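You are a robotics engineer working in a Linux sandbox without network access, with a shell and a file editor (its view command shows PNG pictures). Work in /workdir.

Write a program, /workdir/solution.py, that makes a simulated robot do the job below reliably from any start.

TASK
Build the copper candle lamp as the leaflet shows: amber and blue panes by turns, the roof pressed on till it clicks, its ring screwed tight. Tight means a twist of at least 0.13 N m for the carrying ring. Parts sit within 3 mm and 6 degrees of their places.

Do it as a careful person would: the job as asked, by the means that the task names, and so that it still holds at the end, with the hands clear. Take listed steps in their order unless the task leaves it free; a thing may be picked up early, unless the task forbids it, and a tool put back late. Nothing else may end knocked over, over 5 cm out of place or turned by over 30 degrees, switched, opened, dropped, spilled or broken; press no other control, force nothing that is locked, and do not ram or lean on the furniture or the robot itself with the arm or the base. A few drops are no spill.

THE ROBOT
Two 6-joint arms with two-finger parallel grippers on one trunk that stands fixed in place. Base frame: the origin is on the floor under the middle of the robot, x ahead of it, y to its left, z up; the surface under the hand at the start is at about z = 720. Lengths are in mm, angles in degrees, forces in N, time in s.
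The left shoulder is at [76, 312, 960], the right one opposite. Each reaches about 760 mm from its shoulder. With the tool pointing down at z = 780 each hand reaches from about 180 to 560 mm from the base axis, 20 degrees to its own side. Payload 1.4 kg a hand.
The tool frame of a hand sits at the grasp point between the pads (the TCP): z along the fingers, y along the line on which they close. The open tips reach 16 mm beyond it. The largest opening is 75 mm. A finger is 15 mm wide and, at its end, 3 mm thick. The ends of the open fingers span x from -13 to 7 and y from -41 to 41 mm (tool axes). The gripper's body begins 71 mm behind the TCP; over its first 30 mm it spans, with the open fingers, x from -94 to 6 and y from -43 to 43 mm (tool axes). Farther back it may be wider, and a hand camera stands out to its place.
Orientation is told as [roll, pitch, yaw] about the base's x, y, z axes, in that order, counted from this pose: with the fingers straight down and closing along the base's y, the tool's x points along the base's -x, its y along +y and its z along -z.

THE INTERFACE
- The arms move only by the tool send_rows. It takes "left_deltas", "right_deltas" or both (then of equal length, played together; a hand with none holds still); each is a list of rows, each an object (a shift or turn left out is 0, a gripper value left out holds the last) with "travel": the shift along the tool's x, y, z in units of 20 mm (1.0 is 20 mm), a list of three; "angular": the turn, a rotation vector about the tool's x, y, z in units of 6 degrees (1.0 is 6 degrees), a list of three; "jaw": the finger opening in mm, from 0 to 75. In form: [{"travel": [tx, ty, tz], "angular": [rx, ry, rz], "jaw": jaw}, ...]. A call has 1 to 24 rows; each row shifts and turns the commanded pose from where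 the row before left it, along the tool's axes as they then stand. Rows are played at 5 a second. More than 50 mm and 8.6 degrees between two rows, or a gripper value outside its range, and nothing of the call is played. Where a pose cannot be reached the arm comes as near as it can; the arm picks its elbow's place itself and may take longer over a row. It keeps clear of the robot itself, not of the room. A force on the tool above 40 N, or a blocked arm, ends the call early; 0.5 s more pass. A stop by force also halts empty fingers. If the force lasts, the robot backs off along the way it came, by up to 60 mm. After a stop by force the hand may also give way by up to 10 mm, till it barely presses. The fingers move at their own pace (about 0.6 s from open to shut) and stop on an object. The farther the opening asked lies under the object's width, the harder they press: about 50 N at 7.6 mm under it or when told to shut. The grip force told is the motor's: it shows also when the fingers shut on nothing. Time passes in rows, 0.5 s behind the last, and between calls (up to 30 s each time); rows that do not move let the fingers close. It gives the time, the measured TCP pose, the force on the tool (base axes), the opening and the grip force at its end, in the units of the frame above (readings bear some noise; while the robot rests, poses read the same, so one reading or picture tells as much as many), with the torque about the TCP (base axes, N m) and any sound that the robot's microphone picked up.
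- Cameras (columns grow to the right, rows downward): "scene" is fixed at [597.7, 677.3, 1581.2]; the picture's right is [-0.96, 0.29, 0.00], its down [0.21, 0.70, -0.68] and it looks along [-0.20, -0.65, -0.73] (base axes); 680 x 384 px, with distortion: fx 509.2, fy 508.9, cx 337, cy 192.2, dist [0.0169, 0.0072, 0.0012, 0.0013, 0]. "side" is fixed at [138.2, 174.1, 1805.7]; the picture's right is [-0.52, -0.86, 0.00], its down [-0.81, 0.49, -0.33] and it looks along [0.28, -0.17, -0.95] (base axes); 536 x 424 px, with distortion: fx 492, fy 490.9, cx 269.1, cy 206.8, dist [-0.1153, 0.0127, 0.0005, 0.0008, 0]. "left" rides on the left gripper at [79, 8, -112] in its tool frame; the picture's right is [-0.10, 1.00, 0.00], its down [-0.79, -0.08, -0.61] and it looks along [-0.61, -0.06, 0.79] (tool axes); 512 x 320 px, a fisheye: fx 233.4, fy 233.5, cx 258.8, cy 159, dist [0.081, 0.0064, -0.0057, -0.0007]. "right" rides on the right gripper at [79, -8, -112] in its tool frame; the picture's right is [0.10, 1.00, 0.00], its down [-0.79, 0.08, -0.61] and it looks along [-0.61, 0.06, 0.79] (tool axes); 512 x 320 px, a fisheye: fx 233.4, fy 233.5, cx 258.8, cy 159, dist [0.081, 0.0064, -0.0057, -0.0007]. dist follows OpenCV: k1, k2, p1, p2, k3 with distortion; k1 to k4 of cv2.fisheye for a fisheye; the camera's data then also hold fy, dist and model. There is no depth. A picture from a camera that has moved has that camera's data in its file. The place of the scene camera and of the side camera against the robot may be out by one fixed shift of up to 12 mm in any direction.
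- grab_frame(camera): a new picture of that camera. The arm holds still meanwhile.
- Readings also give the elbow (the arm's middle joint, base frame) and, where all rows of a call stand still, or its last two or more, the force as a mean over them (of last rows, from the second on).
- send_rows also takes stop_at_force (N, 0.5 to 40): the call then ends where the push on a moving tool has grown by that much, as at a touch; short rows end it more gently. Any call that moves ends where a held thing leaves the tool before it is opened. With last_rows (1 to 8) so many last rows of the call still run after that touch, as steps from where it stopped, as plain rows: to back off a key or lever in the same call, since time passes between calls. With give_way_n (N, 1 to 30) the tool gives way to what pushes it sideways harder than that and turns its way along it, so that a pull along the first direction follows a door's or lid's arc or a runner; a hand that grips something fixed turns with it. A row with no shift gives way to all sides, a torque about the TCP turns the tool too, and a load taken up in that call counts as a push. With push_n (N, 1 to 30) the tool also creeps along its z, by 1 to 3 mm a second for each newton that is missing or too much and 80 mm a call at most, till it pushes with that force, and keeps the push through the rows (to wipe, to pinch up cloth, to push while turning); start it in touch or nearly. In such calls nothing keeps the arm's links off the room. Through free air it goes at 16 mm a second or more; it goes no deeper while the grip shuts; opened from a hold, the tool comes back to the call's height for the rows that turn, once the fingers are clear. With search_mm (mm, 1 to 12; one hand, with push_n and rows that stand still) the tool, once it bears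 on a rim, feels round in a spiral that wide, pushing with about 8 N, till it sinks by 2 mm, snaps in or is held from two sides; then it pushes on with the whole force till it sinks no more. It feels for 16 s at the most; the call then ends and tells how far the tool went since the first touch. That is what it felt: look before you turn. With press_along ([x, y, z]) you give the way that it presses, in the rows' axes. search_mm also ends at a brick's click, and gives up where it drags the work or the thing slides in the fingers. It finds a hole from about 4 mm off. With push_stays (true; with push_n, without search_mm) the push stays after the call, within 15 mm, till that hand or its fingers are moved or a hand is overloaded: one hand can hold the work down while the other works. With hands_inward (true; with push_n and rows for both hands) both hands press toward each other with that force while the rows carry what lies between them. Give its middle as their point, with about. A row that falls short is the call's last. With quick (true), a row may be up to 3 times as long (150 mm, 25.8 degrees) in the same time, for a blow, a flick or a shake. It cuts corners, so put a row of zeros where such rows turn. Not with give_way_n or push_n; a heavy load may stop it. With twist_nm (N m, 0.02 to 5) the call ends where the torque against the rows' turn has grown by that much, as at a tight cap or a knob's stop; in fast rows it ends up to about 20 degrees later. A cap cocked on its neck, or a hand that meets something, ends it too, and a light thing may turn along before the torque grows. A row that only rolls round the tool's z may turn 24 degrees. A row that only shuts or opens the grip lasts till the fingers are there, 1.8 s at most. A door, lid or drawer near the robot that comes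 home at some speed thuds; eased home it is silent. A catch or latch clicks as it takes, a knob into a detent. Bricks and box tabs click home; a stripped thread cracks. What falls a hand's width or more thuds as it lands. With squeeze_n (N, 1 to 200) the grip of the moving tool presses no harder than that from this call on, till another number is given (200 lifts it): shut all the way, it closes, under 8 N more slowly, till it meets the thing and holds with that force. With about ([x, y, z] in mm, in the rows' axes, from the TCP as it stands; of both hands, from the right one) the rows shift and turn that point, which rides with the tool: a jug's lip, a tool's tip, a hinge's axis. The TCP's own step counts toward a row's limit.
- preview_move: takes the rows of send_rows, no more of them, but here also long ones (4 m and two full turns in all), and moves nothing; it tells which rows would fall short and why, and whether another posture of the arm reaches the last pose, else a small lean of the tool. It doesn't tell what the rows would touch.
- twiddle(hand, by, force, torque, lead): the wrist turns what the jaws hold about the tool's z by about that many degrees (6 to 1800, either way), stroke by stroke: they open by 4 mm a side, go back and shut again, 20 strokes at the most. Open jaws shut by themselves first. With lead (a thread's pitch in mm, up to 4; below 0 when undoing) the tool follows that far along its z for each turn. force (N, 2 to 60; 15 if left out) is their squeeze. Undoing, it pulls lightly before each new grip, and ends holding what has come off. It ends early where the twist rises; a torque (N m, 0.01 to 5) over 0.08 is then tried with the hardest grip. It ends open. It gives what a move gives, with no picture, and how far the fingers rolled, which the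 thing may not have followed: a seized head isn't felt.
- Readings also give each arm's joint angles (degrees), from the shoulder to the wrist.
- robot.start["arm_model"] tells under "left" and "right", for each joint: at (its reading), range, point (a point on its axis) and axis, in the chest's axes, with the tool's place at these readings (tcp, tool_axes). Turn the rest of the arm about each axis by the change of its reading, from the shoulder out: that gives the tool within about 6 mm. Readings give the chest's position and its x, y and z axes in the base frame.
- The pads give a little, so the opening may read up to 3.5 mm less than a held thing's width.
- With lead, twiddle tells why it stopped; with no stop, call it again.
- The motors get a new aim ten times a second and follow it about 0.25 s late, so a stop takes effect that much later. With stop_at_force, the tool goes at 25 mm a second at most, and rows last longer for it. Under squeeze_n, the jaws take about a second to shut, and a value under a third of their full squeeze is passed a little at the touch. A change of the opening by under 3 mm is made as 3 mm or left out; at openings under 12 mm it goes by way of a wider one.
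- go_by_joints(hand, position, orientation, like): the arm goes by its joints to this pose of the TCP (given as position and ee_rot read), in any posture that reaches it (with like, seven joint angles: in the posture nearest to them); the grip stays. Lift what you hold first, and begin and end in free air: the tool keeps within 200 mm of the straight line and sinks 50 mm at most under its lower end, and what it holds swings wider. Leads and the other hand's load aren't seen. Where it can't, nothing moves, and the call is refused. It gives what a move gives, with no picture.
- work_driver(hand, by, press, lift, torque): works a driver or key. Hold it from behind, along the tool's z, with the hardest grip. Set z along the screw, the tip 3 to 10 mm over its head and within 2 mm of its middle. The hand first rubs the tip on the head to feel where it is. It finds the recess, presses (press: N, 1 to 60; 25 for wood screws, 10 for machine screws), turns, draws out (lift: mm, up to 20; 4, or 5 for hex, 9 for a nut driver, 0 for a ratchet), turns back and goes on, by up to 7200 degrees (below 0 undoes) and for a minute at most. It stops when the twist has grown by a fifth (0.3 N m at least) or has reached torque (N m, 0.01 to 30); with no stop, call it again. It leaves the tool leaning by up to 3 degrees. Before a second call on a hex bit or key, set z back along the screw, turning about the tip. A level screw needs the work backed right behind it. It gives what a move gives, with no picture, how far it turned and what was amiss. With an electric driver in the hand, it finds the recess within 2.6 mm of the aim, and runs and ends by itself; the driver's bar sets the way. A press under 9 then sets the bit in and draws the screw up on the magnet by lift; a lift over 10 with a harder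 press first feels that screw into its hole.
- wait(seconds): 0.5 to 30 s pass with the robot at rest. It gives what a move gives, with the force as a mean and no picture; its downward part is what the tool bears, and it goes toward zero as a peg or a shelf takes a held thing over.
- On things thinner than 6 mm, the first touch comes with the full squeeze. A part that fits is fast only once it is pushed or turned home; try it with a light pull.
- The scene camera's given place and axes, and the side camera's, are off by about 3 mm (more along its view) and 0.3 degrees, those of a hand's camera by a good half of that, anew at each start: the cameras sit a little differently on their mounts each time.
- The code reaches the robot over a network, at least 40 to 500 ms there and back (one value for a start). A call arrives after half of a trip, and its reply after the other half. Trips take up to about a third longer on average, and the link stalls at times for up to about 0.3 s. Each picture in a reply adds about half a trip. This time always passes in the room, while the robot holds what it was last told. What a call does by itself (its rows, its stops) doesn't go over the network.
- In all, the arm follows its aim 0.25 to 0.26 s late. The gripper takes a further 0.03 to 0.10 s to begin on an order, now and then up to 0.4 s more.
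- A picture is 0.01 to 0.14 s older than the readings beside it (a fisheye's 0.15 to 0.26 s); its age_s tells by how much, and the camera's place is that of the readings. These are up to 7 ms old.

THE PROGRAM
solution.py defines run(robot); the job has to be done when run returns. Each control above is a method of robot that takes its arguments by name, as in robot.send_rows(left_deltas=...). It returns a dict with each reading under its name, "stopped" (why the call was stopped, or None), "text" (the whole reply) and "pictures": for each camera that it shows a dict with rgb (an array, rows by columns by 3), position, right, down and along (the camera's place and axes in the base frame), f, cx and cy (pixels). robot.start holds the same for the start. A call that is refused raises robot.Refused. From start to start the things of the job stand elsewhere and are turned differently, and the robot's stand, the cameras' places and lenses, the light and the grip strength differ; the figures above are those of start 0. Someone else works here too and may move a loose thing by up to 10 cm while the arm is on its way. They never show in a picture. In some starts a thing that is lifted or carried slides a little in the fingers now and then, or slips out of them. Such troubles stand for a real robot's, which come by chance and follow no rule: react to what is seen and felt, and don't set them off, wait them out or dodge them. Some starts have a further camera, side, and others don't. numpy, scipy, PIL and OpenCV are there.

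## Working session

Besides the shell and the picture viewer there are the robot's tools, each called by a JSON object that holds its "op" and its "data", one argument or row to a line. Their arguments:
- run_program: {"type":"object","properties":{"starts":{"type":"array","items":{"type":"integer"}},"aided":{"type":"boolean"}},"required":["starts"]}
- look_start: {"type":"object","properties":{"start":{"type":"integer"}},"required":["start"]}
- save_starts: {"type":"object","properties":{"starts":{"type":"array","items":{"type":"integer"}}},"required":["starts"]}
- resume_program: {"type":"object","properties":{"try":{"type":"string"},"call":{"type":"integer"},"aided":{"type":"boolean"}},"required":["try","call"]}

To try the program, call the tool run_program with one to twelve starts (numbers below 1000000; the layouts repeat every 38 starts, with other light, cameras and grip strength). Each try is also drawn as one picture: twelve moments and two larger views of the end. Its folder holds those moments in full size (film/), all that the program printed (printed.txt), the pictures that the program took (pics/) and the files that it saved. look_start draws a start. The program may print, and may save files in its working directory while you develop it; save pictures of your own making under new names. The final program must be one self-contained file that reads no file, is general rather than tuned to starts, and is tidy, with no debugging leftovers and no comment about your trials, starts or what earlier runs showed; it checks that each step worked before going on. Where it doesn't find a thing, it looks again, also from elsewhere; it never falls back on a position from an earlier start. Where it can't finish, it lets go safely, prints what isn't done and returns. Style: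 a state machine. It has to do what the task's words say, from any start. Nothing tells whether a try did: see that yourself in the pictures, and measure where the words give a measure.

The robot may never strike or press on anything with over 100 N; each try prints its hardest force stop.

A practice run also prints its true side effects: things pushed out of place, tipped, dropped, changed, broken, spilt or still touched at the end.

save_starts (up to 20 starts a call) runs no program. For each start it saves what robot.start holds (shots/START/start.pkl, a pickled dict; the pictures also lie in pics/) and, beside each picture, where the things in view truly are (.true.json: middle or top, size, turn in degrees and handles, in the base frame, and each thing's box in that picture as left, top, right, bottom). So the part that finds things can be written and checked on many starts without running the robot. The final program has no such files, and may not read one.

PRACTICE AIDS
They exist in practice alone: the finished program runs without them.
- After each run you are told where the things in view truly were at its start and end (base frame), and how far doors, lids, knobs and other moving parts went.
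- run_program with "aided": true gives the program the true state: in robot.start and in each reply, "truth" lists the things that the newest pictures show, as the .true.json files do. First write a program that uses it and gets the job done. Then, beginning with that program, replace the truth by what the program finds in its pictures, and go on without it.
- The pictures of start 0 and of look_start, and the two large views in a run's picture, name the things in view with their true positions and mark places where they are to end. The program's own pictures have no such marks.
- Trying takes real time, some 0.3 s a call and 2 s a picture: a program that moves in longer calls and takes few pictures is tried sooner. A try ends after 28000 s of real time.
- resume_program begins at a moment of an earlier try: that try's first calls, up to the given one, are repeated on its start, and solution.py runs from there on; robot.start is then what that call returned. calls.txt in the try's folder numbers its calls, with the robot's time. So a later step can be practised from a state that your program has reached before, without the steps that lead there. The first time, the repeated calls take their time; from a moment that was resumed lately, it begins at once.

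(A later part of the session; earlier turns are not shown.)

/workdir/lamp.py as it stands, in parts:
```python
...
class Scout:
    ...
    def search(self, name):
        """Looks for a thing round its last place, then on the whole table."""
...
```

View /workdir/tmp/m.png

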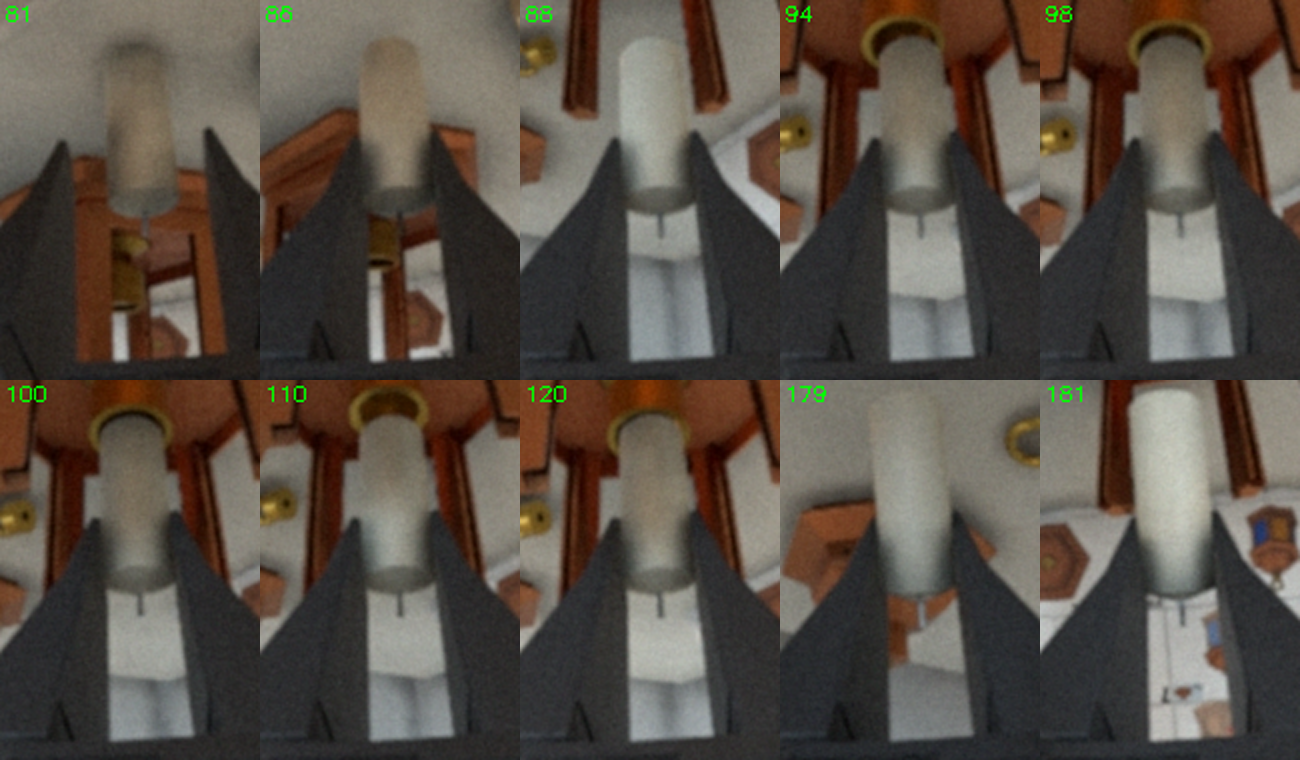

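```bash
cd /workdir && grep -n "def wax" -A8 src/b_shapes.py; grep -n "class Shape" -A24 src/b_shapes.py; grep -n "def candle_shape" -A5 src/b_shapes.py; cat > tmp/cz.py <<'E'
import re,glob,sys,numpy as np
for what,seat in (('candle',41),('holder',13)):
  R=[]
  for d in sorted(glob.glob('runs/03[58]_*')+glob.glob('runs/040_*')):
    zs=[];g=None;fz=[];res=None;state='';p=False;np_=0
    for l in open(d+'/log.txt'):
        if 'STATE' in l:
            if 'put_in' in state and what in state and res: break
            state=l
            if 'pick' in l and what in l: zs=[]
        m=re.search(r'see %s \S+ \[(\S+) (\S+) (\S+)'%what,l)
        if m: zs.append(float(m[3])-720)
        m=re.search(r'see held %s (\S+)/.*array\(\[(.*?)\]'%what,l)
        if m: g=[float(m[1])]+[float(x) for x in m[2].split(',')]
        if 'put_in' in state and what in state:
            if 'press' in l: p=True; np_+=1
            m=re.search(r'see frame \S+ \[(\S+) (\S+) (\S+)',l)
            if m and not np_: fz.append(float(m[3])-720)
            m=re.search(r' rel \[(\S+) (\S+) (\S+)',l)
            if m and p:
                p=False
                if res is None: res=float(m[3])
    if res:
        e=res-seat if res<seat+5 or what=='holder' else res-59
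        R.append((zs[-1],np.mean(fz),e)); 
        if what=='candle': print(d[5:],'pick z',np.round(zs,1),'frame z %.1f'%np.mean(fz),'held',g,'first press z',res,'' if res<50 else 'RIM')
  R=np.array(R); print(what,'mean',R.mean(0).round(2),'sd',R.std(0).round(2),'corr',np.corrcoef(R[:,0]-R[:,1],R[:,2])[0,1].round(2),'resid sd',np.std(R[:,2]-R[:,0]+R[:,1]).round(2))
E
python3 tmp/cz.py
```

```text
18:def wax(image):
19-    red, green, blue_ = np.moveaxis(image, -1, 0) + 0.02
20-    yellow = np.log((red + 2 * green) / (3 * blue_))
21-    likeness = ramp(yellow, 0.015, 0.1) + ramp(green, 1.06, 1.25) * ramp(yellow, -0.02, 0.03)
22-    return np.minimum(likeness, 1) * ramp(yellow, 0.36, 0.26) * ramp(green, 0.5, 0.65) * ramp(red / green, 1.3, 1.2)
23-
24-
25:def wax_or_white(image):
26-    _, saturation, value = hue_saturation_value(image)
27-    return 0.6 * wax(image) + 0.4 * ramp(saturation, 0.4, 0.25) * ramp(value, 0.4, 1.3)
28-
29-
30-def warmth(image):
31-    return np.log((image[..., 0] + 0.03) / (image[..., 2] + 0.03))
32-
33-
97:class Shape:
98-    """A part as convex pieces (for its outline) and as solids (for keeping clear of it).
99-
100-    rests are the ways in which it can lie on the table, each with its period in yaw.
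101-    core are points inside it; halo are points in the free air beside it.
102-    """
103-
104-    def __init__(self, colour, pieces, solids, rests=(), core=(UP,), halo=(UP,)):
105-        self.colour, self.pieces, self.solids, self.rests = colour, pieces, np.array(solids, float), rests
106-        self.edge_colour, self.any_edge = EDGE_COLOURS.get(colour, colour), 0.4 if colour is wax else 0
107-        self.core, self.halo = np.vstack(core), np.vstack(halo)
108-        corners = np.vstack(pieces)
109-        self.centre = (corners.min(0) + corners.max(0)) / 2
110-        self.height = corners[:, 2].max()
111-        self.hull = corners[np.unique(np.round(corners / 6), axis=0, return_index=True)[1]]
112-
113-
114-POST_RADIUS, POST_TOP, SLOT_APOTHEM, FLOOR_HEIGHT = 60.4, 119.7, 53.6, 20.0
115-HOLDER_HEIGHT, CANDLE_HEIGHT, KNOB_TOP, STUD_TOP = 46.0, 56.0, 82.6, 91.0
116-EYE_CENTRE, EYE_RADIUS, EYE_WIRE, COLLAR_HEIGHT = 30.2, 16.1, 2.9, 11.6
117-PANE_WIDTH, PANE_HEIGHT, RACK_FLOOR, RACK_TOP = 53.0, 98.0, 8.0, 24.0
118-HOLDER_SEAT, CANDLE_SEAT, PANE_SEAT, ROOF_SEAT, RING_SEAT, THREAD_START = 13.0, 41.0, 20.0, 111.0, 195.0, 198.0
119-STANDING = np.eye(4)
120-PANE_FLIP = turn_about((0, 0, PANE_HEIGHT / 2), (180, 0, 0))
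121-
153:def candle_shape():
154-    lying = shift(z=11) @ turn(x=90)
155-    core = [disc(5, z, 4) for z in (8, 20, 32, 48)]
156-    halo = [disc(20, z, 8) for z in (0, 28, 56)] + [disc(1, 76, 2)]
157-    return Shape(wax, [lathed((11, 0), (11, CANDLE_HEIGHT))], [cylinder(11, 0, 61)], [(STANDING, 1), (lying, 180)], core, halo)
158-
035_start41 pick z [-0.4  1.7  2.2  3.1  3.5  0.1] frame z 0.1 held [0.85, 5.7, 0.3, 16.5] first press z 42.7 
035_start53 pick z [2.2 2.4 1.9] frame z -0.2 held [0.28, 4.1, -0.0, 21.5] first press z 44.8 
035_start55 pick z [0.5 0.7 0.7] frame z 0.1 held [0.68, 4.6, -0.1, 19.4] first press z 42.4 
035_start56 pick z [2.  0.6 0.4] frame z 0.3 held [0.73, 3.1, -0.4, 20.6] first press z 43.1 
035_start57 pick z [1.2 1.6 2.3] frame z 1.2 held [0.31, 3.1, -0.6, 22.2] first press z 42.3 
035_start59 pick z [0.6 0.3 1. ] frame z -0.1 held [0.6, 5.2, 0.2, 18.6] first press z 42.6 
038_start60 pick z [-0.4  0.8  2.4  2.5  2.6] frame z -0.1 held [0.83, 4.6, 0.8, 20.8] first press z 41.8 
038_start61 pick z [0.1 2.2 1.2] frame z -0.5 held [0.82, 3.6, 0.5, 21.8] first press z 43.3 
038_start62 pick z [ 1.4 -0.7 -1.1 -0.6 -0.6] frame z -0.1 held [0.8, 3.8, 0.6, 19.9] first press z 42.5 
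038_start63 pick z [ 0.7  0.8 -0.5 -0.6 -0.6] frame z -0.4 held [0.86, 1.6, -0.5, 21.3] first press z 43.0 
038_start64 pick z [0.7 3.5 1.  0.6] frame z 0.5 held [0.82, 3.7, -0.1, 22.8] first press z 60.6 RIM
038_start65 pick z [ 0.6 -0.4 -0.5] frame z 0.0 held [0.8, 2.2, -0.8, 29.2] first press z 53.9 RIM
040_start66 pick z [ 0.9 -0.1 -0.3] frame z -0.3 held [0.57, 4.2, 0.3, 21.3] first press z 43.2 
040_start67 pick z [ 1.5 -0.4 -0.5 -0.4] frame z 0.9 held [0.76, 4.0, 0.1, 19.8] first press z 42.6 
040_start68 pick z [2.5 2.5 2. ] frame z -0.1 held [0.77, 1.4, -0.5, 19.0] first press z 43.9 
040_start69 pick z [0.1 0.5 1.4 1.6 0.8 0.7] frame z -0.3 held [0.55, 3.6, 0.6, 20.9] first press z 42.3 
040_start70 pick z [1.7 1.5 1.5 1.3 1.9] frame z -0.1 held [0.73, 1.7, 0.2, 21.3] first press z 43.1 
040_start71 pick z [ 0.8 -0.5 -0.4 -0.6 -0.7] frame z -0.1 held [0.87, 4.7, 0.2, 21.4] first press z 41.6 
040_start72 pick z [2.8 2.7 2.4 2.2] frame z 0.2 held [0.65, 6.8, -0.3, 25.7] first press z 44.1 
040_start73 pick z [0.2 3.2 2.6 2.9 2.7 3.7] frame z -0.3 held [0.75, 1.6, 1.0, 21.8] first press z 41.6 
040_start74 pick z [ 1.1 -0.4  2.2  2.6  2.4] frame z -0.3 held [0.59, 2.7, 1.1, 21.8] first press z 41.3 
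040_start75 pick z [1.7 1.9 1.3] frame z -0.6 held [0.8, 3.8, -0.9, 21.2] first press z 61.8 RIM
040_start91 pick z [2.4 2.2 1.7 1.6] frame z -0.1 held [0.66, 4.6, -1.6, 19.6] first press z 62.0 RIM
040_start93 pick z [0.  0.9 1.  1.5] frame z 0.2 held [0.72, 4.2, -0.1, 20.4] first press z 42.2 
candle mean [ 1.04 -0.    1.53] sd [1.18 0.41 1.62] corr 0.24 resid sd 1.8
holder mean [-0.58 -0.34  0.17] sd [1.42 0.54 0.92] corr -0.19 resid sd 1.87
```

```bash
cd /workdir && ls && wc -l src/*.py lamp.py
```

```text
__pycache__
build.sh
cases.py
dbg.py
dev.py
dev_full.py
dev_resume.py
fitshape.py
fn.sh
lamp.py
lay.py
lg.sh
log.txt
mont.py
pic.py
pics
proxy.py
replay.py
resume.txt
runs
shots
sim0.py
sim1.py
sim2.py
solution.py
src
start0
t1.py
t10.py
t11.py
t12.py
t13.py
t2.py
t20.py
t21.py
t22.py
t23.py
t24.py
t25.py
t26.py
t27.py
t28.py
t3.py
t30.py
t31.py
t32.py
t4.py
t40.py
t41.py
t42.py
t43.py
t44.py
t45.py
t46.py
t47.py
t48.py
t49.py
t5.py
t50.py
t51.py
t52.py
t53.py
t6.py
t60.py
t61.py
t62.py
t63.py
t64.py
t65.py
t66.py
t67.py
t67b.py
t68.py
t7.py
t70.py
t71.py
t8.py
t9.py
tiles.py
tmp
vcat.py
vis.py
   245 src/a_geometry.py
   208 src/b_shapes.py
   237 src/c_vision.py
   360 src/d_motion.py
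   276 src/e_scout.py
   311 src/f_plan.py
   332 src/g_work.py
   152 src/h_job.py
  2121 lamp.py
  4242 total
```

```bash
cd /workdir && cat src/d_motion.py
```

```text
# ---------------------------------------------------------------- keeping clear

FINGER_EDGE = [(16, -8), (8, -15), (0, -22), (-10, -30), (-20, -40), (-30, -52), (-40, -70), (-50, -94)]
FINGER = np.array([(x, y, z) for z, back in FINGER_EDGE for y in (0, 3 + 0.28 * (16 - z))
                   for x in np.linspace(back, 6, int((6 - back) / 11) + 2)])
HAND_BODY = np.vstack([np.c_[lattice(np.linspace(-78, -10, 4), np.linspace(-30, 30, 4), (-80,)), np.full(16, 18)],
                       [(-44, 0, -115, 32), (-44, 0, -145, 32), (10, 0, -110, 22), (45, 0, -115, 22),
                        (80, -10, -120, 24), (80, 10, -120, 24)]])
PAD, TIP = np.array([-3.0, 0.0, 7.0]), np.array([-1.0, 0.0, 16.0])
OPEN = 75.0
TRAIL = 2.0
WRIST_GUARD = 27.0
TRUNK = [block((-500, 160), (-450, 450), (850, 895)), block((-500, 130), (-450, 450), (0, 895))]
BODY_GUARD = [block((-500, 176), (-450, 450), (850, 900))] + [cylinder(70, 900, 1040, x, y) for x, y, _ in SHOULDER.values()]


def hand_spheres(tool, opening, load=None):
    """Centres and radii of spheres that cover a hand and its load."""
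    finger = FINGER + [0, opening / 2, 0]
    bare = np.vstack([finger, finger * [1, -1, 1]] + ([apply(load.place, load.shape.hull)] if load else []))
    return apply(tool, np.vstack([HAND_BODY[:, :3], bare])), np.r_[HAND_BODY[:, 3], np.zeros(len(bare))]


def spheres_apart(one, other):
    """The gap between two sets of spheres; all but the fingers are to keep some room to spare."""
    sizes = one[1][:, None] + other[1]
    return (cdist(one[0], other[0]) - sizes - 12 * (sizes > 0)).min()


def solids_gauge(groups):
    """A function that gives each point's distance to the nearest of some (pose, solids) groups."""
    frames = np.array([inverse(where) for where, solids in groups for _ in solids])
    solids = np.vstack([solids for _, solids in groups])
    turns, shifts = frames[:, :3, :3].transpose(0, 2, 1), frames[:, None, :3, 3]
    return lambda points: solid_distances(points @ turns + shifts, solids).min(0)


def settled(shape, where):
    """The nearest pose in which a shape rests on the table."""
    rests = [rest @ turn(z=yaw) for rest, _ in shape.rests for yaw in (0, 180)]
    rest = max(rests, key=lambda rest: rest[2, :3] @ where[2, :3])
    turned = (where @ inverse(rest))[:2, :2]
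    level = turn(z=np.degrees(np.arctan2(turned[1, 0] - turned[0, 1], turned.trace()))) @ rest
    return shift(*(apply(where, shape.centre) - apply(level, shape.centre))[:2], TABLE) @ level


class Thing:
    """A shape at a place, which counts from the thing that it sits in, if any."""

    def __init__(self, shape, place, parent=None):
        self.shape, self.place, self.parent = shape, place, parent

    @property
    def pose(self):
        return self.parent.pose @ self.place if self.parent else self.place

    @pose.setter
    def pose(self, where):
        self.place = inverse(self.parent.pose) @ where if self.parent else where

    @property
    def centre(self):
        return apply(self.pose, self.shape.centre)

    @property
    def askew(self):
        """A pane that stands in no slot may have come to rest in any way."""
        return self.shape in PANE.values() and self.parent is None

    @property
    def lying(self):
        return self.askew or tilt(self.pose) > 45


class Room:
    """What is known to stand on the table, and the bounds of the space that is known to be free."""

    def __init__(self):
        self.things, self.missing = {}, set()
        self.right, self.left, self.front, self.back = -305.0, 400.0, 360.0, 560.0
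        self.top = TABLE + POST_TOP + 10

    def add(self, name, thing):
        """Records a thing; the table is free round it."""
        self.things[name], outline = thing, apply(thing.pose, thing.shape.hull)
        self.right = min(self.right, thing.centre[1] - 85, outline[:, 1].min() - 15)
        self.left = max(self.left, outline[:, 1].max() + 80)
        self.back = max(self.back, outline[:, 0].max())

    def gauge(self, ignore=()):
        """A function that gives each point's distances to the nearest bound and to the nearest thing."""
        sides = [block((170, 2000), (-2000, self.right), (0, 2000)), block((180, 2000), (self.left, 2000), (0, TABLE + 160))]
        table = [] if "table" in ignore else [block((170, 2000), (-2000, 2000), (0, self.top))]
        leaflet = shift(self.back, 0, TABLE) @ turn(y=33), [block((0, 500), (-2000, 2000), (-50, 340))]
        things = [(thing.pose, thing.shape.solids) for name, thing in self.things.items() if name not in ignore]
        gauges = solids_gauge([(np.eye(4), sides + table), leaflet]), solids_gauge([(np.eye(4), TRUNK), *things])
        return lambda points: np.array([distances(points) for distances in gauges])


class Arm:
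    """One arm, commanded in calibrated poses.

    The first joint has play: play is how far its motor stands ahead of the arm, lead how far it is aimed ahead.
    mishaps are the poses at which something went wrong lately.
    """

    def __init__(self, job, side):
        self.job, self.side = job, side
        self.held = self.held_name = self.held_width = None
        self.play = self.lead = 0.0
        self.aim_joints, self.mishaps = self.joints, []

    def reading(self, name):
        return self.job.reply[f"{self.side}_{name}"]

    @property
    def joints(self):
        joints = solve_joints(self.side, read_pose(self.job.reply, self.side))
        joints[0] -= self.play
        return joints

    @property
    def pose(self):
        return self.job.calibration.tool(self.side, self.joints)

    @property
    def aim(self):
        return self.job.calibration.tool(self.side, self.aim_joints)

    @property
    def other(self):
        return self.job.arms["left" if self.side == "right" else "right"]

    def joints_for(self, tool):
        return self.job.calibration.joints_for(self.side, tool)

    def margin(self, *tools):
        return min(joint_margin(self.joints_for(tool)) for tool in tools)

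    def spheres(self, joints, opening, load=None):
        """Centres and radii of spheres that cover the arm, its hand and the load."""
        links, tool = arm_chain(self.side, joints + self.job.calibration.errors(self.side)[:6] + sag(joints))
        links = np.vstack([np.linspace(links[0], links[1], 5)[2:], np.linspace(links[1], links[2], 8)[1:], links[3:]])
        centres, radii = hand_spheres(tool, opening, load)
        return np.vstack([links, centres]), np.r_[np.full(len(links), 34.0), radii]

    def gauge(self, opening=None, load=None, ignore=(), alone=False):
        """A function that gives the free space to the bounds, the things and the robot at given joint angles.

        Alone, the other arm is parked. The robot keeps its wrists well apart and its hands off its body, so these count with more room.
        """
        opening = self.reading("opening") if opening is None else opening
        distances, guard, other = self.job.room.gauge(ignore), solids_gauge([(np.eye(4), BODY_GUARD)]), self.other
        centres, radii = other.spheres(other.joints_for(other.parking) if alone else other.joints, OPEN, other.held)
        keep = (radii > 0) | (np.arange(len(radii)) % 5 == 0)
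        centres, radii = centres[keep], radii[keep]
        hand, hand_sizes = hand_spheres(np.eye(4), opening)

        def free_space(joints):
            points, sizes = self.spheres(joints, opening, load)
            to_arm = cdist(points, centres) - radii - sizes[:, None] - 15
            to_wrists = to_arm - WRIST_GUARD * (radii > 30) - WRIST_GUARD * (sizes > 30)[:, None]
            to_body = guard(apply(forward(self.side, joints), hand)) - hand_sizes
            return np.r_[(distances(points) - sizes).min(1), min(to_arm.min(), max(min(to_wrists.min(), to_body.min()), 0))]
        return free_space

    def shuns(self, tool):
        """How near a pose is to that of a mishap, from 0 to 1."""
        return max((ramp(sum(gap(tool, mishap)), 45, 15) for mishap in self.mishaps), default=0)

    # -- moving

    def resume(self):
        """Lets the next move count from where the arm is instead of where it was aimed."""
        self.aim_joints, self.lead = self.joints, self.play

    def follow(self, path, **options):
        """Plays a list of joint angles, one row each; returns why it stopped, if it did."""
        for first in range(0, len(path), 24):
            motors = [self.aim_joints + np.eye(6)[0] * self.lead]
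            for joints in path[first:first + 24]:
                if abs(joints[0] - self.aim_joints[0]) > 0.01:
                    self.lead = np.copysign(HEADING_PLAY, joints[0] - self.aim_joints[0])
                self.aim_joints = joints
                motors.append(joints + np.eye(6)[0] * self.lead)
            tools = [forward(self.side, joints) for joints in motors]
            steps = [inverse(a) @ b for a, b in zip(tools, tools[1:])]
            rows = [{"travel": list(step[:3, 3] / 20), "angular": list(turn_vector(step) / 6)} for step in steps]
            stopped = self.send(rows, [joints[0] for joints in motors], **options)
            if stopped:
                return stopped
        return None

    def send(self, rows, headings=(), **options):
        heading, self.play = self.joints[0], 0.0
        self.job.reply = self.job.robot.send_rows(**{self.side + "_deltas": rows}, **options)
        self.job.sounds.update(re.findall("[a-z]+", self.job.reply.get("heard") or ""))
        stopped = self.job.reply["stopped"] or next((key for key in self.job.reply if "out of reach" in key), None)
        motor = self.joints[0]
        for passed in [] if stopped else [each for each in headings if abs(each - motor) > 0.5]:
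            heading = np.clip(heading, passed - HEADING_PLAY, passed + HEADING_PLAY)
        self.play = np.clip(motor - heading, -HEADING_PLAY, HEADING_PLAY)
        if stopped:
            self.resume()
            self.other.resume()
        self.check_hold()
        return stopped

    def glide(self, *goals, speed=60.0, spin=25.0, rest=0, **options):
        """Moves on straight lines from the last aim through the goals."""
        path, last = [], self.aim
        for goal in goals:
            length, angle = gap(last, goal)
            count = int(np.ceil(max(5 * length / speed, 5 * angle / spin, 1)))
            path += [self.joints_for(between(last, goal, (k + 1) / count)) for k in range(count)]
            last = goal
        if min(joint_margin(joints) for joints in path) < min(0, joint_margin(self.aim_joints)) - 1.5:
            raise Trouble(f"the {self.side} arm can't reach along its line")
        return self.follow(path + path[-1:] * rest, **options)

    def stretch(self, a, b, step, angle):
        """Joint angles from a to b, with the hand's points at most a step apart."""
        ends = [forward(self.side, a + share * (b - a)) for share in np.linspace(0, 1, 7)]
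        length, turned = np.max([gap(p, q) for p, q in zip(ends, ends[1:])], axis=0) * 6.3
        count = int(np.ceil(max(length / step, turned / angle, 1)))
        return [a + (b - a) * (k + 1) / count for k in range(count)]

    def route(self, goal, free_space, wanted):
        """Corner points (joint angles) of a free way to the goal: straight, or up and over; None if there is none."""
        start, end = self.joints, self.joints_for(goal)
        ends = [(forward(self.side, joints), free_space(joints) - 1.5) for joints in (start, end)]
        shunned, verdicts = max(0.3, self.shuns(self.pose), self.shuns(goal)) + 0.1, {}

        def free(joints):
            tool = forward(self.side, joints)
            needed = np.min([room + 0.1 * max(sum(gap(tool, at)) - 15, 0) for at, room in ends], axis=0)
            return np.all(free_space(joints) >= np.minimum(needed, wanted)) and self.shuns(tool) < shunned

        def passable(a, b):
            key = (tuple(a), tuple(b))
            if key not in verdicts:
                steps = self.stretch(a, b, 10, 4)
                verdicts[key] = all(free(joints) for joints in steps[::4] + steps)
            return verdicts[key]

        def corners(joints):
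            tool = forward(self.side, joints)
            inward = unit((SHOULDER[self.side] - tool[:3, 3]) * [1, 1, 0])
            moves = [up * UP + back * inward + aside * np.cross(UP, inward) for up in (30, 70, 120, 180, 240)
                     for back in (0, 40, 90, 150) for aside in (0, -70, 70)]
            found = [solve_joints(self.side, shift(*move) @ tool) for move in moves]
            return [joints] + [each for each in found if joint_margin(each) > 1.5]

        def length(way):
            return sum(np.linalg.norm((b - a) * [1, 1, 1, 0.5, 0.5, 0.3]) + 3 * np.any(a != b) for a, b in zip(way, way[1:]))

        if passable(start, end):
            return [start, end]
        ways = sorted(([start, a, b, end] for a in corners(start) for b in corners(end)), key=length)
        neutral = np.array([-25.0 * np.sign(SHOULDER[self.side][1]), 0, 85, 70, 0, 0])
        ways = ways[:600] + [[start, a, neutral, b, end] for _, a, b, _ in ways[:600]]
        for way in ways:
            legs = list(zip(way, way[1:]))
            if all(passable(a, b) for a, b in legs[:1] + legs[:0:-1]):
                return way
        return None

    def travel(self, *goals):
        """Goes to the first of some poses to which there is a free way."""
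        free_space = self.gauge(load=self.held)
        way = next(filter(None, (self.route(goal, free_space, wanted) for wanted in (22, 10) for goal in goals)), None)
        if way is None:
            raise Trouble(f"the {self.side} arm finds no free way")
        step, angle = (22, 6) if self.held else (32, 7.5)
        path = [joints for a, b in zip(way, way[1:]) for joints in self.stretch(a, b, step, angle)]
        self.resume()
        if self.follow(path + path[-1:]):
            raise Trouble(f"the {self.side} arm was stopped on its way")

    @property
    def parking(self):
        """Where the hand is out of the other's way, as far out as the room allows."""
        at = np.array([290, 370 if self.side == "left" else max(self.job.room.right + 80, -350), 1030])
        return tool_pose(at, bearing(at - SHOULDER[self.side]), 10)

    @property
    def parked(self):
        return gap(self.pose, self.parking)[0] < 25

    def park(self):
        if not self.parked:
            self.travel(self.parking)

    def press(self, force, rows=2, **options):
        """Pushes straight down; with search_mm it feels round for the way in."""
        self.send([{}] * rows, push_n=force, press_along=list(-self.pose[2, :3]), **options)
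        self.resume()

    def nudge(self, move, speed=45.0):
        """Makes a move (base frame); a short one counts from the aim, which friction holds a little off the hand."""
        short = max(gap(move @ self.pose, self.pose)[0], gap(self.aim, self.pose)[0]) < 10
        if self.glide(between(self.aim, move @ self.aim, 0.7) if short else shift(z=-TRAIL) @ move @ self.pose, speed=speed, rest=2):
            raise Trouble(f"the {self.side} arm was stopped")

    def twist(self, axis, angle, step, **options):
        """Turns clockwise about an upright axis while pressing lightly down; tells how far it went."""
        self.resume()
        start = self.pose
        path = [self.joints_for(turn_about(axis, (0, 0, -each)) @ start) for each in np.arange(step, angle + 0.1, step)]
        self.follow(path, push_n=4, press_along=list(-start[2, :3]), **options)
        self.resume()
        return -turn_vector(self.pose @ inverse(start))[2]

    # -- gripping

    def jaws(self, opening, squeeze=200):
        self.send([{"jaw": float(opening)}], squeeze_n=squeeze)
        return self.reading("opening")

    def close_on(self, handling):
        """Shuts the fingers; tells whether they stopped at the part's width."""
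        return -min(5, handling.width / 2) < self.jaws(0, handling.squeeze) - handling.width < 3

    def hold(self, name, where):
        self.held = Thing(SHAPES[name], inverse(self.pose) @ where, self)
        self.held_name, self.held_width = name, self.reading("opening")

    def release(self, by=10):
        self.held = self.held_name = None
        self.jaws(min(self.reading("opening") + by, OPEN))
        self.resume()

    def check_hold(self):
        """Notices a part that has left the fingers, and records it as missing below the hand."""
        if self.held and self.reading("opening") < max(self.held_width - 6, self.held_width / 2):
            name, room = self.held_name, self.job.room
            room.things[name] = Thing(self.held.shape, settled(self.held.shape, self.held.pose))
            room.missing.add(name)
            self.held = self.held_name = None
            raise Trouble(f"the {name} has slipped out of the fingers")

    # -- looking

    def look(self):
        picture = self.job.robot.grab_frame(camera=self.side)["pictures"][self.side]
        return View(self.side, picture, self.job.calibration, self.play)

    @property
    def eye(self):
        """The camera's place in the tool's frame."""
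        return self.job.calibration.mount(self.side)[:3, 3]

    def viewpoints(self, target, distance, leans=(0, 10, 20, 30, 40), asides=(0,)):
        """Free poses from which the camera sees a point past the fingertips, in the picture's middle or aside."""
        free_space, line = self.gauge(load=self.held), bearing(target - SHOULDER[self.side])
        tools = [tool_pose(target, line + yaw, lean) @ shift(*-self.eye - distance * unit(np.array([-0.35, aside, 0.937])))
                 for yaw, lean, aside in itertools.product(range(-90, 91, 15), leans, asides)]
        return [tool for tool in tools if self.margin(tool) > 3 and free_space(self.joints_for(tool)).min() > 20 and not self.shuns(tool)]
```

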